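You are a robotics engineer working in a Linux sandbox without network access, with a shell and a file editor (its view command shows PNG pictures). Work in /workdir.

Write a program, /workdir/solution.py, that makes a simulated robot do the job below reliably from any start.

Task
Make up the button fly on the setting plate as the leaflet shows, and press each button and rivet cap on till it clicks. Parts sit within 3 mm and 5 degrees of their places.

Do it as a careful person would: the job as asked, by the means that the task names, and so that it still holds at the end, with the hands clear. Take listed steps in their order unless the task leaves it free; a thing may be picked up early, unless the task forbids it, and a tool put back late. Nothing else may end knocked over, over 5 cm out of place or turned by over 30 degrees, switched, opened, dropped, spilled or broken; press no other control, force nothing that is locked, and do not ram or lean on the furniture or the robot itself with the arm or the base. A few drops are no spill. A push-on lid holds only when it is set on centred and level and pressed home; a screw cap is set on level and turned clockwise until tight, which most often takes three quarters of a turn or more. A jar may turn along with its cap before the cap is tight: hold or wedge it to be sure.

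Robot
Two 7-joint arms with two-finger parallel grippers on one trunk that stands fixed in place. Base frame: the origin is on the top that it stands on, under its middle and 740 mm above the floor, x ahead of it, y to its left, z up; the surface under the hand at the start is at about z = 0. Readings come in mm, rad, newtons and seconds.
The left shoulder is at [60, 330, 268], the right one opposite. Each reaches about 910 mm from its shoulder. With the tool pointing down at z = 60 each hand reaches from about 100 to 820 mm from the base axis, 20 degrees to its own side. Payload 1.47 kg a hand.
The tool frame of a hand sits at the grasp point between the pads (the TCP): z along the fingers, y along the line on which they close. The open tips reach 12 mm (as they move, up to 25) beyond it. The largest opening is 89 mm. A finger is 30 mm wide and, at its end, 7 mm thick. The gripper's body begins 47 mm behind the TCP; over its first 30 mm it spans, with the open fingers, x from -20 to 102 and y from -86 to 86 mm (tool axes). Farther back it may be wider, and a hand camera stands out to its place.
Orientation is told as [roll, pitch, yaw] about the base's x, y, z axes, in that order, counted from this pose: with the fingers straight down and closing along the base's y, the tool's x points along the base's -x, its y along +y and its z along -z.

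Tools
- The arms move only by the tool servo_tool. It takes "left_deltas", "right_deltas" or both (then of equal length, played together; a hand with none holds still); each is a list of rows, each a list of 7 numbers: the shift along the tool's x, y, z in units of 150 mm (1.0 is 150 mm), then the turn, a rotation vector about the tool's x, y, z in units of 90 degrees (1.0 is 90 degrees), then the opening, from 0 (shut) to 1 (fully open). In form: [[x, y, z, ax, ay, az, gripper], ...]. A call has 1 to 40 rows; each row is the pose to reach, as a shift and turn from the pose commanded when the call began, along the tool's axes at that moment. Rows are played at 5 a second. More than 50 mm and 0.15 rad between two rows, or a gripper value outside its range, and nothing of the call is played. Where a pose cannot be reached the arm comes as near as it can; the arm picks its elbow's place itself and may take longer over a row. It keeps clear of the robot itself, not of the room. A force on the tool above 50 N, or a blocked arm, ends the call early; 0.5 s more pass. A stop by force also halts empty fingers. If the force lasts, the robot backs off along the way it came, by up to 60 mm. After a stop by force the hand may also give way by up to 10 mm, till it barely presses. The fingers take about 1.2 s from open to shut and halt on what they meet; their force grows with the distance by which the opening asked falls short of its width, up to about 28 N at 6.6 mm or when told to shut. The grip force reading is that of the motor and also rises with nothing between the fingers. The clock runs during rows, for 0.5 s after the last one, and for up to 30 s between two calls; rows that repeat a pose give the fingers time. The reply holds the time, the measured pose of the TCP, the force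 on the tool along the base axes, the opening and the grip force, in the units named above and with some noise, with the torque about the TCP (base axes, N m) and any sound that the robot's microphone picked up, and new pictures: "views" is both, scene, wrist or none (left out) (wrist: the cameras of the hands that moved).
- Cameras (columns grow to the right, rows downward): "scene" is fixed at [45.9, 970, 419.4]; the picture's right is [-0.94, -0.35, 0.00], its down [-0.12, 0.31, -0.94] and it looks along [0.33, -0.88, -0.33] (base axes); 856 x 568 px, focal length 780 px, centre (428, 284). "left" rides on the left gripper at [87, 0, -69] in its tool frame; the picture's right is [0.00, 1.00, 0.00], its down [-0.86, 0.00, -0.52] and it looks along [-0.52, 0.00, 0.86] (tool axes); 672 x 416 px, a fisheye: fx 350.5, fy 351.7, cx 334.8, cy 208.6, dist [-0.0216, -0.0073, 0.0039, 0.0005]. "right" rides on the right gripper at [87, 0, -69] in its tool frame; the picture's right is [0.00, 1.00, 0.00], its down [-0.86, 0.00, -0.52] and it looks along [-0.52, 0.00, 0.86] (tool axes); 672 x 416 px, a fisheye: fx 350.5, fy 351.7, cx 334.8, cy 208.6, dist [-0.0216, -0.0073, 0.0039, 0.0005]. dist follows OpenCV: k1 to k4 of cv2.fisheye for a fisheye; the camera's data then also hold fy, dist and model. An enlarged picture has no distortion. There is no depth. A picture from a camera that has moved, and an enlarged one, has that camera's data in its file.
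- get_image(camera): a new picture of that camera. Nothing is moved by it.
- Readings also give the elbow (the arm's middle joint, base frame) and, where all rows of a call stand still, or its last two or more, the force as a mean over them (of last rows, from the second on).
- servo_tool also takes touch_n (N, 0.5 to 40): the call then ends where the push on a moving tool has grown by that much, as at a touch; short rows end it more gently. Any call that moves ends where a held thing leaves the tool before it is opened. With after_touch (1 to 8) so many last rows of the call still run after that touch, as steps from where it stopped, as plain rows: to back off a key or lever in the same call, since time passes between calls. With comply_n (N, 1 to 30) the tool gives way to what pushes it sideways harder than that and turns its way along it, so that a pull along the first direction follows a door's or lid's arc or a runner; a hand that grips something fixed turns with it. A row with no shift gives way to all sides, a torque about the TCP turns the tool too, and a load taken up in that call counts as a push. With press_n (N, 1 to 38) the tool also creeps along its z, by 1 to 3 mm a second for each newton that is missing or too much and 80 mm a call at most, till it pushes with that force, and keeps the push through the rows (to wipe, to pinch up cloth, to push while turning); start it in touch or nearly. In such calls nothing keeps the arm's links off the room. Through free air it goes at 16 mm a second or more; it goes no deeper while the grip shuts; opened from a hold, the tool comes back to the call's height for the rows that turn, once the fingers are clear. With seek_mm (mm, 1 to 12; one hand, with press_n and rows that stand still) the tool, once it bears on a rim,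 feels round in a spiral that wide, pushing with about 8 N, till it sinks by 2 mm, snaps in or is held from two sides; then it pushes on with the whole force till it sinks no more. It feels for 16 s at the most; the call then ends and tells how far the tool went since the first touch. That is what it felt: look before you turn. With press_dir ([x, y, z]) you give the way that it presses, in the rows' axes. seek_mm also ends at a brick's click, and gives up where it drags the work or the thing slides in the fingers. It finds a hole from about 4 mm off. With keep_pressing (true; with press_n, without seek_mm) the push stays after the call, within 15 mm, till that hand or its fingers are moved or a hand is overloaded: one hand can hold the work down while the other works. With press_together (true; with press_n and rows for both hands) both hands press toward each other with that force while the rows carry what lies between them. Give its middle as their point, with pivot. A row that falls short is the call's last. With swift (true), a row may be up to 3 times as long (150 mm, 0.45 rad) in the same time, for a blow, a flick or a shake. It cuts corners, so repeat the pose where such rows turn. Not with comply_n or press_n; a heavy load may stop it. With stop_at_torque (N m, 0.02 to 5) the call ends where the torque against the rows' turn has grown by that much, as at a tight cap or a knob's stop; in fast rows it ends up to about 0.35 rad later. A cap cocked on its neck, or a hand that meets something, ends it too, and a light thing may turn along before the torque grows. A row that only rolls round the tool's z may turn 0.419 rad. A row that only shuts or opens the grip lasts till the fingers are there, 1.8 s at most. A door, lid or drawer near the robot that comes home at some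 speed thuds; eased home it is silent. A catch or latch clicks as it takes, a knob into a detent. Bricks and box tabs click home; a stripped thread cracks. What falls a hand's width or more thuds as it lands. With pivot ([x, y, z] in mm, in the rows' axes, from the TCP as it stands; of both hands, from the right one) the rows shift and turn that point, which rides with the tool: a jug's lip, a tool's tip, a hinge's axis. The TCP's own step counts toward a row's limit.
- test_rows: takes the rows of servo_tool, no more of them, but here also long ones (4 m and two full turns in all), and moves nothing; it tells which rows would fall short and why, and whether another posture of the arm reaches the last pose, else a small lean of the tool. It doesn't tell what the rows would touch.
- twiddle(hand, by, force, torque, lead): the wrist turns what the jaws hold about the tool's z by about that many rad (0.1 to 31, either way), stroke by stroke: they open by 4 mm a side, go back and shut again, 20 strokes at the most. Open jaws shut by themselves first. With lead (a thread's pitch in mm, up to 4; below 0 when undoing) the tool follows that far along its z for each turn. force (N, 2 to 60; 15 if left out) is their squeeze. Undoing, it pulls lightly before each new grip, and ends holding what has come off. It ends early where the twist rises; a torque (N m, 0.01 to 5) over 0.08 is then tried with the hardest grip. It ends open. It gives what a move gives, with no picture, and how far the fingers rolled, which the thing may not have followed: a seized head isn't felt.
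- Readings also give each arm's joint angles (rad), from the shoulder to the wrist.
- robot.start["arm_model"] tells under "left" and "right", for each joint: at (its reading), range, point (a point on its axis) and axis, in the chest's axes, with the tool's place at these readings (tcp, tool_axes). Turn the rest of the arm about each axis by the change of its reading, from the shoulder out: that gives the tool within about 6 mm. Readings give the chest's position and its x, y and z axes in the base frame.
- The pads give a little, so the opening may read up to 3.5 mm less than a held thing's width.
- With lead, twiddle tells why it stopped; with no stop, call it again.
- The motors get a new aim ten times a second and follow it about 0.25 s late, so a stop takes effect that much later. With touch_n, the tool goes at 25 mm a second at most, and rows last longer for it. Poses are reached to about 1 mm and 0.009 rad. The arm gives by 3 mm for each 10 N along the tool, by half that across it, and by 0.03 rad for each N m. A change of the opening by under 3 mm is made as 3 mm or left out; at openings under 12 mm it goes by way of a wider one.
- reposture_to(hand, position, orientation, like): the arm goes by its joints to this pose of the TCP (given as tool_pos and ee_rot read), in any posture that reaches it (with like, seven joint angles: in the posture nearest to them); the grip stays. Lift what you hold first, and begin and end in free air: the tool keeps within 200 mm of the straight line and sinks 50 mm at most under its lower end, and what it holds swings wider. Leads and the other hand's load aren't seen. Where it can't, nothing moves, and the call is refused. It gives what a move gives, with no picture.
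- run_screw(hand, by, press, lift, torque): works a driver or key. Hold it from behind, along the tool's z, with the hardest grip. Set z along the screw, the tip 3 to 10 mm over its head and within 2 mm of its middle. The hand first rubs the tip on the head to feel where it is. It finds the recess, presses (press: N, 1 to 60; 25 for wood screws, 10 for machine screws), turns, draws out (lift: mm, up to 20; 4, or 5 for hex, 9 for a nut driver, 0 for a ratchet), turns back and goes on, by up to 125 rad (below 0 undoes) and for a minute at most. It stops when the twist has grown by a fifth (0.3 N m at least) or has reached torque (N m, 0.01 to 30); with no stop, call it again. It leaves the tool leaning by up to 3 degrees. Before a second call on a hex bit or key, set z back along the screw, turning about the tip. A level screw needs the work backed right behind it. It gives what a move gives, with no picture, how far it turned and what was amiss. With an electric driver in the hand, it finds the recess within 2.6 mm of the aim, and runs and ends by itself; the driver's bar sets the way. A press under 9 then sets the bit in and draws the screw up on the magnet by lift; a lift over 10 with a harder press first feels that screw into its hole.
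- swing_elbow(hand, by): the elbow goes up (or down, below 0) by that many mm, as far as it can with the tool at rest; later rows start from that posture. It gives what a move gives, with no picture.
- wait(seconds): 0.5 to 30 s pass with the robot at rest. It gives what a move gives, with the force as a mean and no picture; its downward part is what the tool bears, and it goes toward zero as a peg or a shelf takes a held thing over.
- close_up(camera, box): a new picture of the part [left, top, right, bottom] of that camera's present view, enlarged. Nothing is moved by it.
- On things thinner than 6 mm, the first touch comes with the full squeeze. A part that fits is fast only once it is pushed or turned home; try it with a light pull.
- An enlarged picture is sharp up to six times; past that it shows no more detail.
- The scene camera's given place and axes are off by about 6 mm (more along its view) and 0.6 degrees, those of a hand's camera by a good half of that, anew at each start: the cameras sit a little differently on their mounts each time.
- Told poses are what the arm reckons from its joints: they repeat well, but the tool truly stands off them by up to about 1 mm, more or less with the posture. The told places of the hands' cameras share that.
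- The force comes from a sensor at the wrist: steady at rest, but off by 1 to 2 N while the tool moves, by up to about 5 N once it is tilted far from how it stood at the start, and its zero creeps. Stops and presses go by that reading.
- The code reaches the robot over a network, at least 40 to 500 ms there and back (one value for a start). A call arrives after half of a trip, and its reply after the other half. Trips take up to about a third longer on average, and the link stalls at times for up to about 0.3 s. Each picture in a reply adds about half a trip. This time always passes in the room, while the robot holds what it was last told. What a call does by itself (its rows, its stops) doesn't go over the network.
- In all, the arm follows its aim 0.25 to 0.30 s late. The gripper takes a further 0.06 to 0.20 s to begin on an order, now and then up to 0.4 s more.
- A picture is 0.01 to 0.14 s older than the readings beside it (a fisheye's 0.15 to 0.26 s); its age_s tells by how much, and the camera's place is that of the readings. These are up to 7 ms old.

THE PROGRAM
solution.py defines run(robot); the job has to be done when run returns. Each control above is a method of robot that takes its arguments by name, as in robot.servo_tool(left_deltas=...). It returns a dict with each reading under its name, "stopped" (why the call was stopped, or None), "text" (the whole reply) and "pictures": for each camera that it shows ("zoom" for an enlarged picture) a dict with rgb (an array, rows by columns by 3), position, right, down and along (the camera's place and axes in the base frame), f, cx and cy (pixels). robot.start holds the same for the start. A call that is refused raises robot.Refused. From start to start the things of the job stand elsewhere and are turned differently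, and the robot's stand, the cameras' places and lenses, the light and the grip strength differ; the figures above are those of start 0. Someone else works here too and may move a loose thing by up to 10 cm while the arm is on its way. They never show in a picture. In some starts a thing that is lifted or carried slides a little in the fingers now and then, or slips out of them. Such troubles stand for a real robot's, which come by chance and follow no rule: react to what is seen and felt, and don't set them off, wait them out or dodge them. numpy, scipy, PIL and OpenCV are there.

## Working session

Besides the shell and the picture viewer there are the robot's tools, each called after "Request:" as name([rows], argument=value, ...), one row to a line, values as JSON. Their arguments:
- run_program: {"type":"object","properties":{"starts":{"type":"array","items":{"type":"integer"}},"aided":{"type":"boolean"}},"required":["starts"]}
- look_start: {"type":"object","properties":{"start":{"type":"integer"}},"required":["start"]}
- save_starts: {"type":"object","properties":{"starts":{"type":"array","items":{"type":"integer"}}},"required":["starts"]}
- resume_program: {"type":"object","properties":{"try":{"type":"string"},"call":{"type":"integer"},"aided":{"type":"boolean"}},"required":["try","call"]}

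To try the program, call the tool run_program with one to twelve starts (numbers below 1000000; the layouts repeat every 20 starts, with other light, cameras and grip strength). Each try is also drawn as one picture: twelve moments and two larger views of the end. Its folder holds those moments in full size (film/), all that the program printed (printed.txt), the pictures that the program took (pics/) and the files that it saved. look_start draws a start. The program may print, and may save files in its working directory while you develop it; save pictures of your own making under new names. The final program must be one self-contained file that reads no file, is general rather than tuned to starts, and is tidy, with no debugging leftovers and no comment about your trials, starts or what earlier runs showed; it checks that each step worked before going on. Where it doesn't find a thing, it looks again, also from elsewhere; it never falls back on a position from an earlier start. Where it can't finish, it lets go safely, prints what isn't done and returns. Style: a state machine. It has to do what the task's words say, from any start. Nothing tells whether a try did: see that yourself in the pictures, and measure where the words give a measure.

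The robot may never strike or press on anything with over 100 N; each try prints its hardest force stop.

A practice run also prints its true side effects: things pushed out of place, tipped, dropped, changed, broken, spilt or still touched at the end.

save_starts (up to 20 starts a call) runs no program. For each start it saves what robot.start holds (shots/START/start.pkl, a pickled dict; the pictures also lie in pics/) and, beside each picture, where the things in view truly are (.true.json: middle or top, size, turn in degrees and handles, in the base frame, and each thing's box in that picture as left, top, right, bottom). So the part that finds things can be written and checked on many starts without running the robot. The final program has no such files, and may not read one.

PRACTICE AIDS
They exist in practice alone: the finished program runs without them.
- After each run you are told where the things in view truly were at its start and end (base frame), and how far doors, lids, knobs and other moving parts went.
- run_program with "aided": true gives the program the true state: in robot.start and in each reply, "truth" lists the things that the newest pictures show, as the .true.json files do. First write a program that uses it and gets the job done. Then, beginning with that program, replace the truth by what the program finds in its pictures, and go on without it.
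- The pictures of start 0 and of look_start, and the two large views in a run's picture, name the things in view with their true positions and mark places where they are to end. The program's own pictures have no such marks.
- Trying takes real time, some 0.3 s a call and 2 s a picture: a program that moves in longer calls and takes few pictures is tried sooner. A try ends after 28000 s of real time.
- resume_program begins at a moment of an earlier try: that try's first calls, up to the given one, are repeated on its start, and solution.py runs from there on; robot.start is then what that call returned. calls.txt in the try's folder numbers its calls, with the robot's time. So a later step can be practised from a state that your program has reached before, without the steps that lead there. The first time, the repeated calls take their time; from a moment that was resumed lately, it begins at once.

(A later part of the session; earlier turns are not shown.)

```bash
cd /workdir; cat dev/src/70_job.py
```

```text
# --------------------------------------------------------------------------------------------
# The job
# --------------------------------------------------------------------------------------------

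# Shifts in the tool's axes, tried in turn for a part that doesn't go in.
SIDESTEPS = np.array([(0, 0, 0), (0.7, 0, 0), (-0.7, 0, 0), (1.4, 0, 0), (-1.4, 0, 0),
                      (0, 0.7, 0), (0, -0.7, 0)])
FLAT_RELEASE = 3.0  # denim and patch are let go this high on the pins, with the fingertips clear
PRESS_FORCES = (8, 13, 17, 21, 25, 29, 33, 37, 41, 43)
CAP_PINCH = 17  # pushed harder than this, a cap slides between the pads
PRESS_TRAVEL = 2.6  # a part that goes farther without a click is sliding between the pads
SETBACKS_A_SEAT = 14


class Seat:
    """Where a part belongs, in the plate's frame, and the part once it is there."""

    def __init__(self, shape, place, height):
        self.shape, self.place, self.part = shape, shift((*place, height)), None


def leaflet_seats():
    stack = DENIM.thickness + PATCH.thickness
    return ([Seat(TACK, place, -RECESS) for place in ROW]
            + [Seat(POST, place, -RECESS) for place in PAIR]
            + [Seat(DENIM, ROW[0], DENIM.thickness), Seat(PATCH, np.mean(PAIR, axis=0), stack)]
            + [Seat(BUTTON, place, DENIM.thickness) for place in ROW]
            + [Seat(CAP, place, stack) for place in PAIR])


class Job:
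    """The state machine. Each state is a method that gives the next state, or raises Setback."""

    def __init__(self, robot):
        self.arms = [Arm(robot, "right"), Arm(robot, "left")]
        self.bench = Bench(np.array([arm.chain.shoulder for arm in self.arms]))
        self.planner = Planner(self.bench, self.arms)
        self.finder = Finder(self.bench, self.planner)
        self.seats, self.uncalibrated = leaflet_seats(), list(self.arms)
        self.overview = self.seat = self.part = self.grip = self.in_hand = self.target = None
        self.last_seen, self.setbacks = None, collections.Counter()
        self.glances = self.tries = 0
        self.presses = 0  # left for the button or cap that sits on its pin

    def run(self):
        state = self.survey
        while state:
            try:
                state = state()
            except (Setback, ValueError, IndexError, TypeError, cv2.error) as setback:
                print(f"{state.__name__}: {setback}")
                if isinstance(setback, NoWay) and self.in_hand is None and not self.presses:
                    self.part = None  # it lies where it lay
                state = None if state == self.finish else self._unless_spent(self.recover)

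    def _unless_spent(self, state):
        """Count a setback against the seat in work, and go on unless there were too many."""
        self.setbacks[self.seat] += 1
        return state if self.setbacks[self.seat] < SETBACKS_A_SEAT else self.finish

    # ---- getting ready

    def survey(self):
        """Find the plate and the mat from high up."""
        for arm in self.arms:
            arm.move(opening=0)
        for distance, side in itertools.product((490, 380), (80, 200, -40)):
            point = np.array([320.0, side, 0.0])
            arm = self.planner.look_at(point, distance, 10 * DEGREE, arms=self.arms[:1],
                                       penalty=lambda eyes, _: (point[0] - eyes[:, 0]) / 10)
            self.overview = arm, arm.shot()
            if self.finder.find_plate(*self.overview):
                return self.calibrate
        raise Setback("the setting plate is not to be seen")

    def calibrate(self):
        """Hover over the plate with one hand, and find how its camera sits."""
        arm, plate = self.uncalibrated[0], self.bench.plate
        bare = shift(apply(plate.pose, BARE_SPOT) + finger_reach(0) * UP)
        hover = self.planner.lowering(arm, bare @ turn("z", full_turn(24)) @ DOWN, arm.load, 0)[2]
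        self.planner.travel(arm, hover)
        arm.rest()
        self.finder.calibrate(arm, sets_frame=arm is self.arms[0])
        self.finder.find_plate(*self.overview)
        self.uncalibrated.remove(arm)
        self.last_seen = plate.middle
        return self.calibrate if self.uncalibrated else self.search

    def inspect(self):
        """See whether the uppermost parts on the plate still sit right; put the records right."""
        bench = self.bench
        top = bench.fitted[-1].shape if bench.fitted else TACK
        seats = [seat for seat in self.seats if (seat.part or seat is self.seat)
                 and seat.shape in (PINS if top in PINS else (top,))]
        if not seats or top in (BUTTON, CAP):
            return self.search
        places = np.array([(bench.plate.pose @ seat.place)[:3, 3] for seat in seats])
        middles = places + bench.plate.pose[:3, :3] @ top.middle
        middle = (middles.min(axis=0) + middles.max(axis=0)) / 2
        arm = self.planner.look_at(middle, 210, 25 * DEGREE)
        following = self.search
        for seat, place, filled in zip(seats, places, self.finder.inspect(arm, seats)):
            if filled and not seat.part:
                bench.loose = [old for old in bench.loose if length(old.pose[:3, 3] - place) > 8]
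                self._fill(seat)
            elif filled is False and seat.part:
                print(f"inspect: a {seat.shape.name} has left its seat")
                bench.fitted.remove(seat.part)
                bench.loose.append(seat.part)
                seat.part, following = None, self.search if top in PINS else self.inspect
        return following

    def search(self):
        """Look for all the parts that are still needed and not known."""
        if not self.bench.leaflet:
            self.finder.find_leaflet()
        self.finder.search(self.last_seen, self._missing)
        shape = self._open_seats()[0].shape
        if not any(part.shape is shape for part in self.bench.loose):
            raise Setback(f"no {shape.name} is to be found")
        return self.choose

    def _fill(self, seat):
        seat.part = Part(seat.shape, self.bench.plate.pose @ seat.place)
        self.bench.fitted.append(seat.part)

    def _open_seats(self):
        return [seat for seat in self.seats if seat.part is None]

    def _missing(self):
        needed = collections.Counter(seat.shape for seat in self._open_seats())
        return needed - collections.Counter(part.shape for part in self.bench.loose)

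    # ---- taking a part

    def choose(self):
        """Choose a part for the next seat, the arm and the grip. What lies over the seats is
        taken away first, from the top down, and so is what hems in the part that is needed."""
        self.seat, self.part, self.glances = self._open_seats()[0], None, 0
        for arm in self.arms:
            arm.clicked = False
        strays = [part for part in self.bench.loose if self._over_seats(part)]
        parts = ([part for part in strays if part.shape is PATCH] or strays
                 or [part for part in self.bench.loose if part.shape is self.seat.shape])
        if not parts:
            return self.search
        neighbours = [part for part in self.bench.loose
                      if part.shape in SMALL and 0 < length(part.middle - parts[0].middle) < 32]
        self.grip = self._best_grip(parts) or self._best_grip(neighbours)
        self.part = self.grip.part if self.grip else parts[0]
        return self.approach if self.grip and self.grip.direct else self.study

    def _over_seats(self, part):
        points = apply(part.pose, part.shape.cloud if part.shape in SMALL else part.shape.points)
        points[:, 2] = PLATE_TOP
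        return Solids(Part(DENIM, self.bench.plate.pose).blocks()).distance(points).min() < 3

    def _best_grip(self, parts):
        """The best grip from which a part can be fitted; else the best to set it down with."""
        shape, seat = self.seat.shape, self.bench.plate.pose @ self.seat.place
        best = None
        for direct in (True, False):
            for grip in filter(None, (self.planner.grip(arm, part, direct)
                                      for arm in self.arms for part in parts)):
                hides_pins = shape is DENIM and self._over_seats(grip.part)
                if direct and grip.part.shape is shape and not hides_pins:
                    in_hand = inverse(grip.pose) @ grip.part.pose
                    cost = self.planner.fitting(grip.arm, shape, seat, in_hand, grip.width)[0]
                    grip.direct, grip.cost = np.isfinite(cost), grip.cost + min(cost, REGRIP_COST)
                grip.cost += 4 * grip.arm.parked
                best = grip if not best or grip.cost < best.cost else best
            if best and best.cost < REGRIP_COST:
                break
        return best

    def _regrip(self, shows):
        """Choose the grip again, now that the part has been looked at."""
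        if not shows:
            raise Setback(f"the {self.part.shape.name} is no longer where it was")
        self.grip = self._best_grip([self.part])
        if not self.grip:
            raise Setback(f"there is no way to take the {self.part.shape.name}")

    def study(self):
        """Look at a part that can't be fitted as it lies from two sides."""
        self._regrip(self.finder.study(self.part))
        return self.approach

    def approach(self):
        """Hover over the part, look at it again, and settle the grip."""
        grip, part, arm, shape = self.grip, self.part, self.grip.arm, self.part.shape
        self.planner.travel(arm, grip.hover)
        arm.move(opening=opening_for(grip.width), hold=2)
        view = self.finder.look_past(arm, apply(part.pose, shape.cloud), 12, without=part)
        self._regrip(self.finder.refit(part, view))
        self.glances += 1
        if part.shape is not shape:
            return self.retry
        change = inverse(grip.hover) @ self.grip.hover
        if self.grip.arm is arm and length(change[:3, 3]) < 15 and np.trace(change) > 3.9:
            return self.pick
        if self.glances > 2:
            self.planner.travel(self.grip.arm, self.grip.hover)
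            return self.pick
        return self.approach

    def pick(self):
        """Come down round the part, shut the fingers on it and lift it."""
        grip, part, arm = self.grip, self.part, self.grip.arm
        self.planner.tried.append(grip.pose)
        arm.move((grip.hover, 5), (grip.pose @ shift(-4 * UP), 4), (grip.pose, 1),
                 opening=opening_for(grip.width), touch=3)
        if length((arm.pose - grip.pose)[:3, 3]) > 2:
            raise Setback(f"the fingers met something beside the {part.shape.name}")
        arm.move(opening=0 if part.shape in SMALL else grip.width - 7)
        if not self._holding():
            raise Setback(f"the fingers read {arm.width} mm on the {part.shape.name}")
        miss = (inverse(arm.pose) @ grip.pose)[:3, 3] * (1, 0, 1)  # the pads centre it
        self._carry(shift(miss) @ inverse(grip.pose) @ part.pose)
        self.bench.loose.remove(part)
        self.last_seen, self.tries = part.middle, 0
        self._lift(arm)
        self._confirm_hold()
        return self.carry if grip.direct else self.set_down

    def _holding(self):
        return abs(self.grip.arm.width - self.grip.width) < 1.2 + 0.03 * self.grip.width

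    def _confirm_hold(self):
        if not self._holding():
            raise Setback(f"the {self.part.shape.name} has left the fingers")
        self.last_seen = self.grip.arm.pose[:3, 3]

    def _carry(self, in_hand):
        """Note how the part sits in the hand, or with None that the hand is empty."""
        self.in_hand = in_hand
        held = in_hand is not None
        self.grip.arm.load = apply(in_hand, self.part.shape.cloud) if held else np.zeros((0, 3))

    @staticmethod
    def _lift(arm):
        rise = HOVER - lowest(arm.aim, np.vstack([arm.load, finger_points(arm.width, arm.width)]))
        if rise > 4:
            arm.move((raised(arm.aim, 4), 2), (raised(arm.aim, rise), 10))

    def _let_go(self):
        """Open the fingers round the part, which becomes a loose one again, and lift them."""
        arm, part = self.grip.arm, self.part
        part.pose, part.views = arm.pose @ self.in_hand, []
        self.bench.loose.append(part)
        self._carry(None)
        widest = 2 * part.shape.radius + 3 if part.shape in SMALL else 0
        arm.move(opening=max(opening_for(self.grip.width), widest))
        self._lift(arm)

    def set_down(self):
        """Stand the part on a free spot, to take it again better."""
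        arm, shape = self.grip.arm, self.part.shape
        cost, pose, hover = self.planner.setting_down(arm, shape, self.in_hand)
        if not np.isfinite(cost):
            raise Setback(f"there is no free spot for the {shape.name}")
        self.planner.travel(arm, hover)
        self._confirm_hold()
        arm.move((raised(pose, 4), 5), (raised(pose, -4), 0.6), touch=TOUCH)
        if shape in SMALL and (arm.pose - pose)[2, 3] > 7 and len(self.planner.taken) < 3:
            self.planner.taken.append(apply(pose @ self.in_hand, shape.middle))
            raise Setback(f"something lies where the {shape.name} was to stand")
        self._let_go()
        if shape in SMALL:
            foot = self.part.middle * (1, 1, 0)
            self.part.pose = shift(foot + UP * self.bench.level_at(foot))
        return self.retry

    def retry(self):
        self.part = None
        return self._unless_spent(self.inspect)

    # ---- fitting it

    def carry(self):
        """Take the part over its seat."""
        arm, shape = self.grip.arm, self.part.shape
        self.target = self.bench.plate.pose @ self.seat.place
        cost, _, hover = self.planner.fitting(arm, shape, self.target, self.in_hand, arm.width)
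        if not np.isfinite(cost):
            return self.set_down
        self.planner.travel(arm, hover)
        self._confirm_hold()
        return self.align

    def _fitted_pose(self):
        """The tool's pose, nearest to its present one, that has the part in its seat."""
        yaw = yaw_of(inverse(self.target) @ self.grip.arm.aim @ self.in_hand)
        if self.part.shape not in SMALL:
            yaw = np.pi * round(yaw / np.pi)
        return self.target @ turn("z", yaw) @ inverse(self.in_hand)

    def align(self):
        """From close over the seat, see a pin's recess, or how another part sits in the fingers."""
        arm, shape = self.grip.arm, self.part.shape
        arm.move((raised(self._fitted_pose(), 22 if shape in SMALL else 48), 8), hold=2)
        self._confirm_hold()
        view = self.finder.look(arm, np.vstack([apply(arm.pose, arm.load),
                                                apply(self.target, shape.cloud)]), 10)
        if shape in PINS:
            view.screens.blocks += Part(shape, arm.pose @ self.in_hand).blocks()
            recess = self.finder.recess_in(view, self.seat)
            self.target = self.target if recess is None else recess
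        else:
            seen = self.finder.held_in(view, arm, shape, self.in_hand)
            slide = shift(apply(seen, shape.middle) - apply(self.in_hand, shape.middle))
            self._carry(slide @ self.in_hand if shape in SMALL else seen)
        return self.lower

    def lower(self):
        """Come down onto the seat, and judge by the height reached whether the part went in."""
        arm, shape = self.grip.arm, self.part.shape
        pose = self._fitted_pose() @ shift(SIDESTEPS[self.tries] * (1 if shape in SMALL else 1.6))
        clear, step, end = ((RECESS + 1.5, 0.4, -1.2) if shape in PINS
                            else (12, 0.8, -2.5 if shape in SMALL else FLAT_RELEASE))
        arm.descend(pose, (clear + 8, clear + 4, clear), step, end)
        self._confirm_hold()
        gap = (arm.pose - pose)[2, 3]
        if gap < (0.9 + 0.3 * bool(self.tries) if shape in PINS else 4.6):
            if shape in (BUTTON, CAP):
                self.presses = 3
                return self.press
            self._let_go()
            return self.check
        self.tries += 1
        if self.tries == len(SIDESTEPS):
            raise Setback(f"the {shape.name} stops {gap:.1f} mm above its seat")
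        return self.align

    def _push(self, most=np.inf):
        """Push harder step by step till it clicks. The arm gives way by swinging up about its
        shoulder, so the aim goes down along that arc."""
        arm, start = self.grip.arm, self.grip.arm.pose
        lever = start[:3, 3] - arm.chain.shoulder
        dip = np.cross(UP, lever) / length(lever[:2]) ** 2  # the swing that lowers it by 1 mm
        unloaded, give, sunk = arm.force[2] - TOUCH / 2, 0.45, start
        for force in PRESS_FORCES:
            if arm.clicked or force > most or (start - sunk)[2, 3] > PRESS_TRAVEL:
                break
            swing = force * give * dip
            aim = nudged(sunk, np.cross(swing, lever), 0.7 * swing, sunk[:3, 3])
            arm.move((aim, 1), hold=2, trim=0)
            give = np.clip((arm.pose - aim)[2, 3] / max(arm.force[2] - unloaded, 4), 0.2, 0.8)
            sunk = raised(start, (arm.pose - start)[2, 3])
        arm.move((raised(sunk, 0.3), 3), trim=0)

    def press(self):
        """Press the button or cap home as it is held."""
        self._push(CAP_PINCH if self.part.shape is CAP else np.inf)
        self._let_go()
        return self.press_on_top

    def press_on_top(self):
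        """Unless it has clicked, press it home with the shut fingertips."""
        arm, shape = self.grip.arm, self.part.shape
        if arm.clicked:
            return self.tick_off
        self.presses -= 1
        top = (shift(self.target[:3, 3] + (shape.height + finger_reach(0)) * UP)
               @ turn("z", yaw_of(arm.aim @ DOWN)) @ DOWN)
        arm.move(opening=0)
        arm.descend(top, (11, 7, 4), 0.4, -2.5)
        if not -1.5 < (arm.pose - top)[2, 3] < 3:
            self.presses = 0
            raise Setback(f"the {shape.name} does not sit on its pin")
        self._push()
        home = (arm.pose - top)[2, 3] < 0
        self._lift(arm)
        if not (arm.clicked or home and not self.presses):
            raise Setback(f"the {shape.name} did not click")
        return self.tick_off

    def check(self):
        """See that the part sits in its seat."""
        if self.finder.inspect(self.grip.arm, [self.seat], self.part)[0]:
            return self.tick_off
        print(f"check: the {self.part.shape.name} does not sit right")
        return self.retry

    def tick_off(self):
        self.bench.loose.remove(self.part)
        self._fill(self.seat)
        self.part, self.presses, seats = None, 0, self._open_seats()
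        if not seats:
            return self.finish
        return self.inspect if seats[0].shape is DENIM else self.choose

    # ---- when something went wrong, and the end

    def recover(self):
        """Lift the hands clear, and forget what is no longer sure."""
        for arm in self.arms:
            arm.rest()
        if self.in_hand is not None:
            if self.presses:
                self._let_go()
            elif self._holding():
                self._lift(self.grip.arm)
                return self.set_down
            else:
                self._carry(None)
                self.last_seen = (self.last_seen + self.grip.arm.pose[:3, 3]) / 2
        for arm in self.arms:
            if arm.width > arm.opening + 1:
                arm.move(opening=min(arm.width + 8, FULL_OPENING))
            self._lift(arm)
        if self.presses:
            return self.press_on_top
        if self.part in self.bench.loose:
            self.bench.loose.remove(self.part)
            self.last_seen = self.part.middle
        self.part = None
        return self.survey if self.uncalibrated else self.inspect

    def finish(self):
        """Put down what is still held, take the hands away, and tell what is left undone."""
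        with contextlib.suppress(Setback):
            if self.in_hand is not None:
                arm = self.grip.arm
                drop = min(lowest(arm.aim, arm.load) + 3, 150)
                arm.move((raised(arm.aim, -drop), max(1, drop / 38)), touch=TOUCH)
                self._let_go()
        for arm in self.arms:
            with contextlib.suppress(Setback):
                self._lift(arm)
                self.planner.park(arm)
        undone = collections.Counter(seat.shape.name for seat in self._open_seats())
        print("Not fitted: " + ", ".join(f"{count} x {name}" for name, count in undone.items())
              if undone else "The button fly is made up.")


def run(robot):
    Job(robot).run()
```

```bash
cd /workdir; cat dev/src/50_plan.py
```

```text
# --------------------------------------------------------------------------------------------
# Planning moves and grips
# --------------------------------------------------------------------------------------------

CLUTTER_TOP = 38.0  # nothing that lies on the table is higher
FOREARM_MARGIN, HAND_MARGIN = 19.0, 27.0  # the robot refuses to bring them nearer to itself
HOVER = 50.0  # the height of the fingertips, or of what they hold, between jobs
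REGRIP_COST = 15.0  # of a grip after which the part has to be set down and taken again
# Where a view cannot be had as asked: so many times as far off, and so much more aslant.
VIEW_CHANGES = [(1, 0), (1, 0), (1.35, 0), (1, 0.25), (1.35, 0.25), (1.8, 0), (1, 0.5), (1.8, 0.4)]
PARKED = {"left": (0.85, 0.1, -1.22, 1.5, 0.0, 1.65), "right": (1.25, 0.1, -1.22, 1.5, 0.0, 1.65)}
SET_DOWNS = DOWN @ turn("y", np.radians(np.arange(-23, 68, 5)))  # above 0 the camera is on top


def opening_for(width):
    return max(width + 8, 14) if width < 25 else width + 13


def release_costs(shape, in_hand, width):
    """For each of the SET_DOWNS: how far a small part held like this is from standing."""
    tips = [(side * FINGER_HALF, 0, finger_reach(width)) for side in (-1, 1)]
    tilts = tilt_of(SET_DOWNS @ in_hand)
    falls = np.maximum(0, lowest(SET_DOWNS @ in_hand, shape.cloud) - lowest(SET_DOWNS, tips))
    return (12 * (tilts > shape.steady) + 12 * tilts + 40 * np.maximum(0, tilts - np.pi / 2)
            + 0.6 * falls + 4 * np.maximum(0, falls - 5))


def holds_of_turned(shape, direct):
    """Ways to hold a small part: square on to fit it, or else to stand it up somewhere."""
    if direct:
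        asides = (9, 10.5) if shape in PINS else (0, 3, -3, 6, -6, 9, -9, 11, -11)
        choices = itertools.product(shape.bands[:1], [0.0], asides, [shape.bite, shape.bite - 1])
    else:
        asides = (0, 4, -4, 7, -7, 9, -9, 10.5, -10.5, 11.5, -11.5, 12.5, -12.5)
        pitches = spread(np.pi, 5 * DEGREE)
        choices = itertools.product(shape.bands, pitches, asides, (2.3, 3, 4, 5.5))
    for (height, width), pitch, aside, bite in choices:
        tool = (shift(height * UP) @ DOWN @ turn("y", pitch)
                @ shift((-aside, 0, bite - finger_reach(width))))
        cloud = apply(inverse(tool), shape.cloud)
        x, y, z = cloud.T
        if ((abs(x) < FINGER_HALF + 0.7) & (abs(y) > width / 2 + 0.2) & (z < 26)).any():
            continue  # a wider part of it would come between the pads
        if direct:
            cost = 0.15 * abs(aside - asides[0]) + 3 * (shape.bite - bite)
        else:
            cost = (REGRIP_COST + release_costs(shape, inverse(tool), width).min() + abs(pitch)
                    + 0.5 * max(0, abs(aside) - 9) + 2 * max(0, 3 - bite))
        yield tool, width, cost


def holds_of_flat(shape, direct):
    """Ways to hold the denim or the patch by two opposite edges: square on, or else askew."""
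    if shape is DENIM:
        spans = [(0, 42, y, abs(y + 57) / 20) for y in (-57, -45, -76, -120)]
    else:
        spans = [(0, 68, y, abs(y) / 4) for y in (0, 7, -7, 14, -14, 20, -20)]
        spans += [(np.pi / 2, 34, y, 3 + abs(y) / 4) for y in (0, 12, -12)]
    depths = (1.2, 0.2, -0.6)  # of the fingertips below its underside
    choices = itertools.product(spans, (-1, 1), depths, [0.0] if direct else spread(0.2, 0.05))
    for (yaw, width, along_it, cost), way, depth, roll in choices:
        tool = (turn("z", yaw) @ shift((0, along_it, -shape.thickness - depth)) @ turn("y", roll)
                @ shift(finger_reach(width) * UP) @ turn("z", way * np.pi / 2) @ DOWN)
        yield tool, width, cost + 3 * (depths[0] - depth) + REGRIP_COST * (abs(roll) + (not direct))


@functools.lru_cache(maxsize=None)
def holds_of(shape, direct):
    """Tool poses in the part's frame, with their widths and costs."""
    holds = (holds_of_turned if shape in SMALL else holds_of_flat)(shape, direct)
    return [np.array(column) for column in zip(*holds)]


class Grip:
    """A way to take a part; it is direct if the part can be fitted without setting it down."""

    def __init__(self, arm, part, pose, hover, width, cost):
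        self.arm, self.part, self.pose, self.hover = arm, part, pose, hover
        self.width, self.cost, self.direct = width, cost, False


class Obstacles(Solids):
    """All that an arm must not touch, and of that what belongs to the robot's own body."""

    def __init__(self, things, body):
        super().__init__(dict.fromkeys(things + body))
        self.body = Solids(body)


class Planner:
    """Chooses poses that an arm reaches with room to spare, and takes it there.

    One arm works at a time; the other waits in its parked posture.
    """

    def __init__(self, bench, arms):
        self.bench, self.arms = bench, arms
        self.tried = []  # grips made so far; one that failed is not chosen again at once
        self.shunned = {arm: [] for arm in arms}  # postures to which no way was found
        self.trails = {arm: [] for arm in arms}  # postures passed so far
        self.taken = []  # spots that looked free, but where something was felt

    def other(self, arm):
        return next(other for other in self.arms if other is not arm)

    @staticmethod
    def parking(arm):
        return np.append(PARKED[arm.side], np.clip(arm.joints[6], -2.6, 2.6))

    def obstacles(self, arm, without=None, as_it_stands=False):
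        """What this arm must keep clear of, with the other arm parked or as it stands."""
        other = self.other(arm)
        joints = other.joints if as_it_stands or other.parked else self.parking(other)
        hand = Block(other.chain.forward(joints[None])[0][0], (-40, -86, -150), (105, 86, 25), 30)
        return Obstacles(self.bench.blocks(without),
                         self.bench.stand + other.chain.blocks(joints) + [hand])

    @staticmethod
    def room(arm, joints, solids, opening):
        """The tool's poses in these postures, and the room to spare round the hand and the links:
        from anything, and from the robot's own body."""
        tools, links = arm.chain.balls(joints)
        centres, radii = hand_balls(opening)
        moving = np.hstack([links[:, Chain.ELBOW:], apply(tools, centres)])
        sizes = np.append(Chain.RADII[Chain.ELBOW:], radii)
        numbers = Chain.ELBOW + np.arange(len(sizes))
        upper_arm = (length(moving[:, :, None] - links[:, None, :Chain.ELBOW])
                     - Chain.RADII[:Chain.ELBOW]).min(axis=2)
        body = solids.body.distance(moving)
        body = np.where(numbers < Chain.WRIST, body - FOREARM_MARGIN,
                        np.minimum(body, upper_arm) - HAND_MARGIN) - sizes
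        things = solids.distance(moving) - np.where(numbers < len(Chain.RADII), 10, 2) - sizes
        return tools, np.minimum(things, body).min(axis=1), body.min(axis=1)

    def reach(self, arm, poses, solids, opening):
        """Postures for these poses, and the effort of each: infinite where there is none."""
        joints, solved = arm.chain.solve(poses)
        _, room, from_body = self.room(arm, joints, solids, opening)
        swing, elbow, wrist = joints[:, 0], joints[:, 3], abs(joints[:, 5])
        strains = [swing - 1.6, elbow - 2.8, 1.1 - elbow, 0.2 - wrist, (12 - from_body) / 20]
        effort = 0.5 * abs(joints - arm.joints).max(axis=1) + 8 * np.maximum(0, strains).sum(axis=0)
        for posture in self.shunned[arm]:
            effort += 10 * (abs(joints - posture).max(axis=1) < 0.4)
        return joints, np.where(solved & (room > 0), effort, np.inf)

    def route(self, arm, end, hints=()):
        """Postures to pass through on the way to this one; the hints may be among them."""
        solids = self.obstacles(arm, as_it_stands=True)
        tips = np.vstack([finger_points(arm.width, arm.width)[::6], arm.load])

        def spare(joints):
            tools, room, _ = self.room(arm, joints, solids, arm.width)
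            points = apply(tools, tips)
            gaps = np.minimum(solids.distance(points) - 6, points[..., 2] - CLUTTER_TOP - 4)
            return tools[:, :3, 3], np.minimum(room, gaps.min(axis=1))

        ends = np.array([arm.joints, end])
        vias = np.vstack([self._vias(arm, ends), *hints])
        stops = np.vstack([ends, vias[spare(vias)[1] > 0]])
        places, room = spare(stops)
        allowed = min(0, *(room[:2] - 1))
        costs = abs(stops[:, None] - stops).max(axis=2) + 0.5 + places[:, 2] / 200
        costs += abs(stops[:, 1]) < 0.1  # with the upper arm plumb, the posture is ill defined

        @functools.lru_cache(maxsize=None)
        def is_clear(first, second):
            count = 3 + int(abs(stops[first] - stops[second]).max() / 0.05)
            passed, gaps = spare(np.linspace(stops[first], stops[second], count))
            stray = length(passed - np.linspace(passed[0], passed[-1], count)).max()
            sink = min(passed[0, 2], passed[-1, 2]) - passed[:, 2].min()
            return gaps.min() >= allowed and stray < 160 and sink < 35

        while True:
            before = dijkstra(costs, indices=0, return_predecessors=True)[1]
            if before[1] < 0:
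                raise NoWay(f"no free way for the {arm.side} arm")
            path = [1]
            while path[0]:
                path.insert(0, before[path[0]])
            blocked = next((leg for leg in zip(path, path[1:]) if not is_clear(*leg)), None)
            if not blocked:
                return stops[path[1:-1]]
            costs[blocked] = np.inf

    def _vias(self, arm, ends):
        """Postures that may help between these two: higher, drawn in, aloft, or used lately."""
        ends = np.vstack([ends, ends.mean(axis=0)])
        tools = arm.chain.forward(ends)[0]
        tools[2, 2, 3] = tools[:2, 2, 3].mean()
        inward = unit((arm.chain.shoulder - tools[:, :3, 3]) * (1, 1, 0))
        joints, solved = arm.chain.solve(np.vstack(
            [shift(rise * UP + pull * inward) @ tools
             for rise in (12, 50, 120, 220) for pull in (0, 130, -90)]))
        aloft = [(swing, lean, 0, 2 - lean, 0, np.pi - 2, roll)
                 for swing in (0.3, 0.9) for lean in (-0.25, 0.25) for roll in ends[:, 6]]
        return np.vstack([joints[solved], *aloft, *self.trails[arm][-4:]])

    def _go(self, arm, goal, joints):
        """Go to a pose and posture, planning the rest of the way anew from each stop."""
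        vias = self.route(arm, joints)
        for _ in range(8):
            self.trails[arm].append(arm.joints)
            if not len(vias):
                arm.swing(goal, joints)
                return
            arm.swing(arm.chain.forward(vias[:1])[0][0], vias[0])
            vias = self.route(arm, joints, vias[1:])
        raise NoWay(f"the {arm.side} arm does not get there")

    def park(self, arm):
        if not arm.parked:
            joints = self.parking(arm)
            self._go(arm, arm.chain.forward(joints[None])[0][0], joints)
            arm.parked = True

    def travel(self, arm, goal):
        self.park(self.other(arm))
        joints = arm.chain.solve(goal[None])[0][0]
        try:
            self._go(arm, goal, joints)
        except NoWay:
            self.shunned[arm].append(joints)
            raise

    def look_at(self, point, distance, slant, penalty=None, arms=None):
        """Bring a camera to see a point from this far and this slant; gives the arm that does.

        penalty(eyes, joints) adds a cost to each viewpoint.
        """
        viewpoints = (self._viewpoint(point, distance * farther, slant + lower, penalty, arms)
                      for farther, lower in VIEW_CHANGES)
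        for arm, pose in itertools.islice(filter(None, viewpoints), 4):
            with contextlib.suppress(NoWay):
                self.travel(arm, pose)
                arm.rest()
                return arm
        raise NoWay("no camera can be brought to see that place")

    def _viewpoint(self, point, distance, slant, penalty, arms):
        """The arm and the tool's pose for such a view, or None."""
        yaws, sights = (a.ravel() for a in np.meshgrid(full_turn(24), np.radians((7, 15, 24))))
        rays = distance * np.stack([-np.sin(sights), 0 * sights, np.cos(sights)], axis=1)
        best, least = None, np.inf
        for arm in arms or self.arms:
            poses = (shift(point) @ turn("z", yaws) @ DOWN @ turn("y", sights - slant)
                     @ shift(-arm.mount[:3, 3] - rays))
            solids = self.obstacles(arm)
            joints, costs = self.reach(arm, poses, solids, arm.width)
            eyes, tips = (poses @ arm.mount)[:, :3, 3], apply(poses, finger_points(0, arm.width))
            costs += abs(sights - slant) + 3 * (sights.max() - sights) + 5 * arm.parked
            costs += 3 * self.bench.supports().hide(eyes, point)
            costs += penalty(eyes, joints) if penalty else 0
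            balls, radii = hand_balls(arm.width)
            gaps = np.hstack([solids.distance(apply(poses, balls)) - radii, solids.distance(tips)])
            cramped = (gaps.min(axis=1) < 12) | (tips[..., 2].min(axis=1) < HOVER)
            costs[cramped | Solids(self.bench.stand).hide(eyes, point)] = np.inf
            if costs.min() < least:
                best, least = (arm, poses[costs.argmin()]), costs.min()
        return best

    def grip(self, arm, part, direct):
        """The best way for this arm to take the part, or None."""
        holds, widths, costs = holds_of(part.shape, direct)
        frames = part.pose[None]
        if part.shape in SMALL:
            upright = tilt_of(part.pose) < 0.01
            frame = turn("z", yaw_of(self.bench.mat.pose)) if upright else along(part.pose[:3, 2])
            spins = full_turn(24 if upright and not direct else 72)
            frames = shift(part.pose[:3, 3]) @ frame @ turn("z", spins)
        poses = (frames[:, None] @ holds).reshape(-1, 4, 4)
        lean, roll = tilt_of(poses @ DOWN), abs(poses[:, 2, 1])
        costs = np.tile(costs, len(frames)) + 2 * lean + 8 * roll
        keep = (lean < (25 if direct else 50) * DEGREE) & (roll < 0.35)
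        if not keep.any():
            return None
        poses, widths, costs = poses[keep], np.tile(widths, len(frames))[keep], costs[keep]
        for old in self.tried:
            _, apart_y, apart_z, apart = length((poses - old)[:, :3].transpose(2, 0, 1))
            costs += (apart < 20) * (3 * (apart_y < 0.45) + 4 * (apart_z < 0.12))
        rises = HOVER - lowest(poses, finger_points(17, 17)[::6])
        backs = np.maximum(25, rises / -poses[:, 2, 2])
        if part.shape not in SMALL:
            backs += 45
        hovers = poses @ shift(np.outer(-backs, UP))

        solids = self.obstacles(arm, part)
        _, samples, like = np.unique(np.rint(100 * poses[:, :3, :3].reshape(-1, 9)).astype(int),
                                     axis=0, return_index=True, return_inverse=True)
        efforts = sum(self.reach(arm, stops[samples], solids, opening_for(widths.max()))[1]
                      for stops in (poses, hovers)) / 2
        eyes = (hovers[samples] @ arm.mount)[:, :3, 3]
        efforts += 1.5 * self.bench.supports(part).hide(
            eyes[:, None], apply(part.pose, part.shape.cloud)).mean(axis=1) ** 0.5
        costs += efforts[like.ravel()]

        nearby, best = solids.near(part.middle, part.shape.radius + 45), None
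        for width in np.unique(widths):
            fingers = finger_points(width, opening_for(width))
            fingers = np.vstack([fingers, fingers[::3] - 14 * UP])
            order = np.flatnonzero((widths == width) & np.isfinite(costs))
            order = order[np.argsort(costs[order])]
            for chunk in np.split(order, np.arange(200, len(order), 200)):
                if not len(chunk) or (best and best.cost < costs[chunk[0]]):
                    break
                gaps = nearby.distance(apply(poses[chunk], fingers)).min(axis=1)
                totals = np.where(gaps > 0.4, costs[chunk] + np.maximum(0, 2.2 - gaps) ** 2, np.inf)
                if totals.min() < (best.cost if best else np.inf):
                    k = chunk[totals.argmin()]
                    best = Grip(arm, part, poses[k], hovers[k], width, totals.min())
        return best

    def lowering(self, arm, poses, cloud, opening, costs=0.0):
        """Of these poses, the best to come straight down to, as (cost, pose, pose above it)."""
        low = lowest(poses, np.vstack([cloud, finger_points(opening, opening)]))
        hovers = shift(np.outer(np.maximum(HOVER - low, 20), UP)) @ poses
        solids = self.obstacles(arm)
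        for stops in (poses, hovers):
            costs = costs + self.reach(arm, stops, solids, opening)[1] / 2
        return costs.min(), poses[costs.argmin()], hovers[costs.argmin()]

    def fitting(self, arm, shape, seat, in_hand, width):
        """How this arm can put the part that it holds like this in its seat."""
        spins = full_turn(36 if shape in SMALL else 2 if shape is PATCH else 1)
        poses = seat @ turn("z", spins) @ inverse(in_hand)
        beside = [block for part in self.bench.loose + self.bench.fitted for block in part.blocks()
                  if part.shape in SMALL and length((part.pose - seat)[:2, 3]) > 8]
        fingers = apply(poses, finger_points(width, opening_for(width)))
        gaps = Solids(self.bench.fixed + beside).distance(fingers).min(axis=1)
        costs = 4 * np.maximum(0, 3 - gaps)
        if shape in (BUTTON, CAP):  # the arm gives way outward under load: let a pad take that
            costs += 2 * abs(poses[:, :3, 0] @ unit((seat[:3, 3] - arm.chain.shoulder) * (1, 1, 0)))
        return self.lowering(arm, poses, apply(in_hand, shape.cloud), width, costs)

    def setting_down(self, arm, shape, in_hand):
        """How this arm can put down what it holds: a small part as upright as can be."""
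        if shape not in SMALL:
            return self.fitting(arm, shape, self.bench.homes[shape], in_hand, arm.width)
        spots = apply(self.bench.mat.pose, grid(spread(120, 20), spread(300, 20)).reshape(-1, 3))
        spots[:, 2] = self.bench.level_at(spots)
        even = (self.bench.level_at(spots[:, None] + 28 * circle(8)) == spots[:, 2:]).all(axis=1)
        things = [block for part in self.bench.loose + self.bench.fitted for block in part.blocks()]
        things += Part(DENIM, self.bench.plate.pose).blocks() + self.bench.rests
        things += [pillar(shift(spot), 10, -FAR, FAR) for spot in self.taken]
        space = Solids(things).distance(spots)
        ranges = np.array([length((spots - other.chain.shoulder)[:, :2]) for other in self.arms])
        costs = (np.maximum(0, abs(ranges - 480) - 130).sum(axis=0) / 20
                 + np.maximum(0, 55 - space) / 6 + 99 * (~even | (space < 22)))
        chosen = []
        for k in np.argsort(costs):
            if costs[k] < 99 and all(length(spots[k] - spots[other]) > 50 for other in chosen):
                chosen.append(k)
        releases = release_costs(shape, in_hand, arm.width)
        spot, yaw, lean = (a.ravel() for a in
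                           np.meshgrid(chosen[:8], full_turn(24), np.argsort(releases)[:5]))
        poses = turn("z", yaw) @ SET_DOWNS[lean] @ shift(-apply(in_hand, shape.middle))
        cloud = apply(in_hand, shape.cloud)
        low = lowest(poses, np.vstack([cloud, finger_points(arm.width, arm.width)]))
        poses = shift(spots[spot] - np.outer(low, UP)) @ poses
        return self.lowering(arm, poses, cloud, arm.width + 12, costs[spot] + releases[lean])
```

```bash
cd /workdir; cat dev/src/60_find.py
```

```text
# --------------------------------------------------------------------------------------------
# Finding things
# --------------------------------------------------------------------------------------------

LEVEL = (30, 30, 0.02, 1e-4, 1e-4, 0.2)  # slack of a thing known to lie level at its height
SLIDING = (3, 3, 0.02, 1e-4, 1e-4, 1e-4)
FREE = (5, 5, 5, 0.3, 0.3, 0.3)
# How clearly a part must show: where it is expected, near there, and at first sight.
FAINT, FAIR, PLAIN = 0.42, 0.62, 0.68


class Finder:
    """Looks for the things on the table and keeps the bench up to date."""

    def __init__(self, bench, planner):
        self.bench, self.planner = bench, planner
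        self.searches = 0

    def look(self, arm, points=None, margin=0.0, without=None):
        return arm.view(arm.shot(points, margin), self.bench.supports(without).blocks)

    def _known(self):
        """The small parts that are known and that lie open to view."""
        return ([part for part in self.bench.loose if part.shape in SMALL]
                + [part for part in self.bench.fitted if part.shape in (BUTTON, CAP)])

    def look_past(self, arm, points=None, margin=0.0, without=None):
        """A view with all other known small parts painted over, lest they draw a fit to them."""
        view = self.look(arm, points, margin, without)
        for part in self._known():
            if part is not without and view.sees(part.middle):
                pose = fit(part.shape, part.pose, [view], SLIDING, 1.5).pose
                view.erase(apply(pose, part.shape.cloud), 4.5 * view.grain(part.middle))
                view.screens.blocks += Part(part.shape, pose).blocks()
        return view

    def find_plate(self, arm, shot):
        """Find the plate and the mat under it in a picture from high up."""
        view = arm.view(shot, self.bench.fixed)
        below = view.eye + view.camera[:3, 2] * (PLATE_TOP - view.eye[2]) / view.camera[2, 2] / 2
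        below[2] = PLATE_TOP
        plate = fit(PLATE, guess_holed(PLATE, below, 300, view), [view], LEVEL, 2)
        pose = plate.pose @ shift(PLATE.middle - PLATE.thickness * UP)
        for axis in np.eye(3)[[0, 1, 0]]:
            pose = clearest(MAT, pose @ shift(np.outer(spread(90, 1), axis)), view)
        mat = fit(MAT, pose, [view], LEVEL, 1.5)
        if min(plate.share, mat.share) < 0.35:
            return False
        self.bench.plate = self.bench.plate or Part(PLATE, plate.pose)
        self.bench.mat = Part(MAT, mat.pose)
        return True

    def find_leaflet(self):
        """Find the leaflet's stand, which leans back behind the mat."""
        edge = self.bench.mat.pose @ shift((MAT.high[0], 0, 2 - MAT.thickness))
        slope = turn("y", -LEAFLET_SLOPE)
        sideways = shift(grid([0], spread(120, 1))[0])
        forward = shift(grid(spread(10, 1), 0)) @ turn("z", spread(5, 0.5) * DEGREE)
        for slant in (28, 36, 20):
            view = self.look(self.planner.look_at(apply(edge, (30, 0, 0)), 500, slant * DEGREE,
                                                  lambda eyes, _: eyes[:, 0] / 2))
            matches = []
            for pose in edge @ shift(grid((25, 45, 65, 85), 0)[:, 0]):
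                for moves in (sideways, forward.reshape(-1, 4, 4)) * 2:
                    pose = clearest(LEAFLET, pose @ moves @ slope, view) @ inverse(slope)
                matches.append(fit(LEAFLET, pose @ slope, [view], LEVEL, 1.5))
            if stoutest(matches).share > FAINT:
                self.bench.leaflet = Part(LEAFLET, stoutest(matches).pose)
                return
        raise Setback("the leaflet is not to be seen")

    def _sight_fingertips(self, arm):
        """The camera's ray to the end of the shut fingers; it is zero if they don't show well."""
        view = View(arm.shot(apply(arm.pose @ TIP_FACE, FINGERTIPS.middle), 26)[0], arm.told_mount,
                    Solids([]))
        poses = TIP_FACE @ shift(grid(spread(18, 0.5), spread(14, 0.5)).reshape(-1, 3))
        match = fit(FINGERTIPS, clearest(FINGERTIPS, poses, view), [view],
                    (9, 9, 9, 0.01, 0.01, 0.01), 1.5)
        return unit(apply(inverse(view.camera), match.pose[:3, 3])) * (match.share > FAIR)

    def calibrate(self, arm, sets_frame):
        """Find how the camera sits on the hand: from the fingertips, which hover over the plate,
        and from views of the plate's rings all round."""
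        plate, sightings, tip_ray = self.bench.plate, [], self._sight_fingertips(arm)
        rings = apply(plate.pose, PLATE.holes)
        middle = (rings.min(axis=0) + rings.max(axis=0)) / 2
        rolls = np.linspace(2.3, -2.3, 5) * np.sign(arm.joints[6])
        for roll, distance, aside in zip(rolls, (220, 330, 220, 330, 220), (0, -110, 0, 90, 0)):
            self.planner.look_at(middle + aside * plate.pose[:3, 1], distance, 15 * DEGREE,
                                 lambda _, joints: 3 * abs(joints[:, 6] - roll), [arm])
            shot = arm.shot(rings, 22)
            view = arm.view(shot, [])
            match = fit(PLATE, guess_holed(PLATE, middle, 120, view), [view], FREE, 1.5)
            if match.share > 0.6 and length(apply(match.pose, PLATE.holes) - rings).max() < 30:
                seen = view.sees(apply(match.pose, PLATE.holes))
                rays = apply(inverse(view.camera) @ match.pose, PLATE.holes[seen])
                sightings.append((shift(arm.bias) @ shot[1], PLATE.holes[seen], unit(rays)))
        if len(sightings) < 4:
            raise Setback(f"the {arm.side} camera does not make out the plate's rings")

        def poses(errors):
            return (nudged(arm.told_mount, errors[:3], errors[3:6] / 200, arm.told_mount[:3, 3]),
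                    nudged(plate.pose, np.append(errors[6:8], 0), UP * errors[8] / 200, middle))

        def misses(errors):
            mount, pose = poses(errors)
            return np.concatenate(
                [np.cross(apply(inverse(tool @ mount) @ pose, holes), rays).ravel()
                 for tool, holes, rays in sightings]
                + [3 * np.cross(apply(inverse(mount), TIP_FACE[:3, 3]), tip_ray), errors[:6] / 30])

        solution = least_squares(misses, np.zeros(9), loss="soft_l1", f_scale=0.3)
        arm.mount, pose = poses(solution.x)
        if sets_frame:
            plate.pose = pose
        else:
            arm.correct(-np.append(solution.x[6:8], 0))

    def _merit(self, match):
        """A small part's evidence, with a premium for standing upright on something."""
        supports = self.bench.supports()
        sunk = max(0, -supports.distance(apply(match.pose, match.shape.cloud)).min() - 1.5)
        level = self.bench.level_at(match.pose[:3, 3] + 1.5 * circle(4))
        standing = tilt_of(match.pose) < 6 * DEGREE and abs(match.pose[2, 3] - level).min() < 2
        return match.evidence + 5 * standing - 3 * sunk

    def identify(self, point, views, metal, axis=UP):
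        """The small part that best explains what shows at this point of the last view, where one
        with this axis is expected. The match's share is how clearly it shows."""
        self._trim_mat(point, views[-1])
        levels = np.unique(self.bench.level_at(point + grid(spread(24, 8), spread(24, 8))))
        places = [(views[-1].at_height(point, level + 5), level) for level in levels]
        places = [(place, level) for place, level in places
                  if level in self.bench.level_at(place + 6 * circle(8))] or places
        best = max((fit(shape, pose, views, (3, 3, 0.5, 0.2, 0.2, 0.2), 0.6, slips=slips)
                    for shape in SMALL if shape.metal == metal for place, level in places
                    for axes in ([UP, axis], directions(250))
                    for pose, slips in guess_turned(shape, axes, place, views, level)),
                   key=self._merit)
        best = self._rested(best, views[-1])
        best.share = clarity(best.shape, best.pose, views[-1])
        rings = apply(self.bench.plate.pose, PLATE.holes)
        if best.shape in PINS and length(rings - best.pose[:3, 3]).min() < 10:
            best.share = clarity(SHAFTS[best.shape], best.pose, views[-1])  # a recess mimics a head
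        return best

    def _rested(self, match, view):
        """Slide a part along the line of sight till it rests on the surface under it."""
        shape, pose, tilt = match.shape, match.pose, tilt_of(match.pose)
        cloud, middle = apply(pose, shape.cloud), apply(pose, shape.middle)
        foot = cloud[cloud[:, 2].argmin()]
        if min(tilt, np.pi - tilt) < 5 * DEGREE:
            foot = middle
            pose = shift(middle) @ along(UP * np.sign(1 - tilt)) @ shift(-shape.middle)
        rises = self.bench.level_at(foot + 2 * circle(4)) - lowest(pose, shape.cloud)
        rise, sight = rises[abs(rises).argmin()], view.eye - middle
        if abs(rise) > 3:
            return match
        return fit(shape, shift(sight * rise / sight[2]) @ pose, [view], SLIDING, 0.4)

    def identify_flat(self, shape, point, view):
        """The pose of the denim or the patch that best explains what shows round this point.
        At first sight, from too far off to tell its height, it is taken to lie on its rests."""
        known, ticks = shape in self.bench.homes, spread(shape.radius / 2, 6)
        levels = {REST_TOPS[shape]}
        if known:
            levels.update(self.bench.level_at(point + grid(ticks, ticks)).ravel())
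        places = [view.at_height(point, level + shape.thickness) for level in levels]
        guesses = [guess_holed(shape, place, shape.radius + 15, view) for place in places]
        level = fit_among(shape, guesses, view, LEVEL, 3)
        free = fit(shape, level.pose, [view], FREE, 3)
        if known and free.share > level.share + 0.15 and tilt_of(free.pose) > 3 * DEGREE:
            return free
        level.share = max(level.share, free.share)
        return level

    def refit(self, part, view, least=FAINT):
        """Bring the part's pose up to date with a new view. Tells whether it shows there."""
        sights = [unit(old.eye - part.middle) @ unit(view.eye - part.middle) for old in part.views]
        views = [part.views[np.argmin(sights)], view] if part.views else [view]
        if part.shape in SMALL:
            match = self.identify(part.middle, views, part.shape.metal, part.pose[:3, 2])
            if length(match.middle - part.middle) > 4:  # if it was moved, the older view is void
                least, fresh = FAIR, self.identify(match.middle, [view], part.shape.metal)
                if fresh.evidence > match.evidence + 5:
                    match, views, least = fresh, [view], PLAIN
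        else:
            match = self.identify_flat(part.shape, part.middle, view)
        if match.share > least:
            part.shape, part.pose, part.views = match.shape, match.pose, views
        return match.share > least

    def _trim_mat(self, point, view):
        """Where the mat's edge is close by, take its place from the same view as the part's."""
        mat = self.bench.mat
        beyond = (abs(apply(inverse(mat.pose), point)) - MAT.high)[:2]
        for k in np.flatnonzero((abs(beyond) < 28) & (beyond.max() < 28)):
            poses = mat.pose @ shift(np.outer(spread(6, 1.5), np.eye(3)[k]))
            match = fit_among(MAT, poses, view, 1e-4 + np.eye(6)[k], 0.7, mat.pose[:3, :3])
            mat.pose = match.pose if match.share > 0.38 else mat.pose

    def look_anew(self, part, views):
        """A view of a part from a side other than in these views."""
        point, radius = part.middle, part.shape.radius

        def penalty(eyes, _):
            angles = (length(unit(eyes - point) - unit(view.eye - point)) for view in views)
            return sum(12 * np.maximum(0, 0.55 - angle) for angle in angles)

        arm = self.planner.look_at(point, 180 + radius, 27 * DEGREE, penalty)
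        return self.look_past(arm, point, radius + 14, without=part)

    def study(self, part, least=FAINT):
        """Look at a part from another side. Tells whether it shows there."""
        return self.refit(part, self.look_anew(part, part.views[-1:]), least)

    def recess_in(self, view, seat):
        """A pin's seat as this view shows it by the plate's rings, or None if they don't show."""
        offsets = np.vstack([np.zeros(3), 1.2 * circle(6), 2.3 * circle(12)])
        match = fit_among(PLATE, shift(offsets) @ self.bench.plate.pose, view, SLIDING, 0.5)
        return match.pose @ seat.place if match.share > 0.5 else None

    @staticmethod
    def held_in(view, arm, shape, in_hand):
        """How a part sits between the pads, along which it may have slid; a flat one may sag."""
        sag, capture = (0.01, 0.5) if shape in SMALL else (0.2, 1.5)
        match = fit_among(shape, arm.pose @ shift(grid(spread(5, 1), 0)[:, 0]) @ in_hand, view,
                          (1, 0.3, 0.05, 0.01, sag, 0.02), capture, arm.pose[:3, :3])
        return inverse(arm.pose) @ match.pose if match.share > FAINT else in_hand

    def is_seated(self, view, seat):
        """Whether a part shows in its seat, or None if the seat is covered up.
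        A pin must not stand cocked on the recess's rim."""
        shape = seat.shape
        if shape not in PINS:
            pose = self.bench.plate.pose @ seat.place
            match = fit_among(shape, (pose, raised(pose, 5)), view, (3, 3, 5, 0.1, 0.1, 0.03), 3)
            misses = length(apply(match.pose, shape.holes) - apply(pose, shape.holes))
            return bool(match.share > 0.45 and misses.max() < 3.5)
        pose, cock = self.recess_in(view, seat), np.arcsin(RECESS / 2 / shape.radius)
        if pose is None:
            return None
        cocked = pose @ turn("z", full_turn(8)) @ shift((1.3, 0, RECESS / 2)) @ turn("y", -cock)
        seated, *rivals = (fit(SHAFTS[shape], guess, [view], (0.2, 0.2, *SLIDING[2:]), 0.4)
                           for guess in (pose, *cocked))
        return bool(seated.share > max(0.4, *(rival.share - 0.03 for rival in rivals))
                    and length((seated.pose - pose)[:3, 3]) < 0.8)

    def inspect(self, arm, seats, part=None):
        """Whether each seat is filled, as this arm sees it or else at a second look."""
        places = [Part(seat.shape, self.bench.plate.pose @ seat.place) for seat in seats]
        views = [self.look(arm, apply(place.pose, place.shape.cloud), 10, part) for place in places]
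        return [self.is_seated(view, seat)
                or self.is_seated(self.look_anew(part or seat.part or place, [view]), seat)
                for seat, place, view in zip(seats, places, views)]

    def _scan(self, arm, near, wanted):
        """Add the new parts in a picture to the bench: those wanted, and those near a point, where
        they may be in the fingers' way. Gives the view and the doubtful parts."""
        bench, wide = self.bench, self.look_past(arm)
        ticks = spread(wide.eye[2] + 30, 1)
        points = apply(shift(wide.eye * (1, 1, 0)) @ turn("z", yaw_of(bench.mat.pose)),
                       grid(ticks, ticks, 10))
        for shape in (DENIM, PATCH):
            for point in find_swatches(wide, points, shape):
                if shape in wanted():
                    view = self.look(arm, point, shape.radius + 20)
                    match = self.identify_flat(shape, point, view)
                    in_sight = view.sees(apply(match.pose, shape.holes)).mean()
                    if match.share > FAINT and in_sight > 0.7:
                        bench.add(Part(shape, match.pose, [view]))
        close_ups, doubtful, rings = [], [], apply(bench.plate.pose, PLATE.holes)
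        for point in self._new_spots(wide, points):
            beside = length((point - near)[:2]) < 45 < length(rings - point).min()
            if not beside and (len(doubtful) > 5 or not set(SMALL) & set(wanted())):
                continue
            shown = [view for view in close_ups if view.frames(point, 16 / view.grain(point))]
            view = shown[0] if shown else self.look_past(arm, point, 30)
            close_ups.append(view)
            match = self.identify(point, [view], metal_at(view, point))
            part = Part(match.shape, match.pose, [view])
            if match.share < PLAIN:
                doubtful.append((match.share, part))
            elif (beside or part.shape in wanted()) and self._is_new(part):
                bench.add(part)
        return wide, doubtful

    def _new_spots(self, view, points):
        """The spots in a view that no known part explains, likeliest first. Those on patterned
        things come last, and count only once a part can have been dropped there."""
        bench, spots, known = self.bench, [], [part.middle for part in self._known()]
        flats = [part for part in bench.loose + bench.fitted if part.shape not in SMALL]
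        patterned = Solids(bench.rests + [block for part in flats + [
            bench.leaflet, Part(DENIM, bench.plate.pose)] for block in part.blocks()])
        for strength, point in find_spots(view, points):
            if not view.frames(point, 12) or length((point - view.eye)[:2]) > view.eye[2]:
                continue
            point = bench.hit(view, point)
            if patterned.distance(point) < 6.5:
                strength *= 0.3 * (self.searches > 1)
            if (strength and view.sees(point) and point[0] > 0
                    and Solids(bench.bounds + bench.stand).distance(point) > 6.5
                    and all(length(np.cross(point - k, unit(view.eye - k))) > 9 for k in known)):
                spots.append((strength, point))
        return [point for _, point in sorted(spots, key=lambda spot: -spot[0])]

    def _is_new(self, part):
        """Whether a small part is none of those that are known."""
        rivals = self.bench.loose + [old for old in self.bench.fitted if old.shape is part.shape]
        return all(length(part.middle - old.middle) > 8 for old in rivals if old.shape in SMALL)

    def search(self, near, wanted):
        """Look over the table, beginning near a point, till no shape is `wanted()` any more."""
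        left_end = apply(self.bench.mat.pose, MAT.corners)[:, 1].max()
        cells = grid(np.arange(50, 600, 20), np.arange(-410, left_end, 20), 12).reshape(-1, 3)
        cells = cells[~self.bench.supports().hide(cells + FAR * UP, cells + 20 * UP)]
        cells[:, 2] = self.bench.level_at(cells) + 5
        untried, target, doubtful = np.ones(len(cells), bool), np.append(near[:2], 25), []
        slant = (6, 20, 12)[self.searches % 3] * DEGREE
        self.searches += 1
        for count in range(1, 15):
            if not wanted() or not untried.any():
                return
            with contextlib.suppress(NoWay):
                wide, more = self._scan(self.planner.look_at(target, 300, slant), near, wanted)
                too_far = length((cells - wide.eye)[:, :2]) > 0.8 * wide.eye[2]
                unseen = too_far | ~wide.sees(cells, 20)
                cells, untried, doubtful = cells[unseen], untried[unseen], doubtful + more
            untried &= length(cells - target) > 70
            if count % 4 == 0 or not untried.any():
                self._settle(doubtful, wanted)
            if untried.any():
                gains = (length(cells[:, None] - cells) < 130).sum(axis=1) * untried
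                target = cells[(gains / (150 + length(cells - near)) ** 2).argmax()]

    def _settle(self, doubtful, wanted):
        """Take a closer look at the likeliest of the doubtful parts, and drop them all."""
        doubtful.sort(key=lambda doubt: -doubt[0])
        likeliest = (part for share, part in doubtful if share > FAINT and self._is_new(part)
                     and part.shape.metal in [shape.metal for shape in SMALL if shape in wanted()])
        for part in itertools.islice(likeliest, 4):
            with contextlib.suppress(NoWay):
                if self.study(part, FAIR) and part.shape in wanted() and self._is_new(part):
                    self.bench.add(part)
        doubtful.clear()
```

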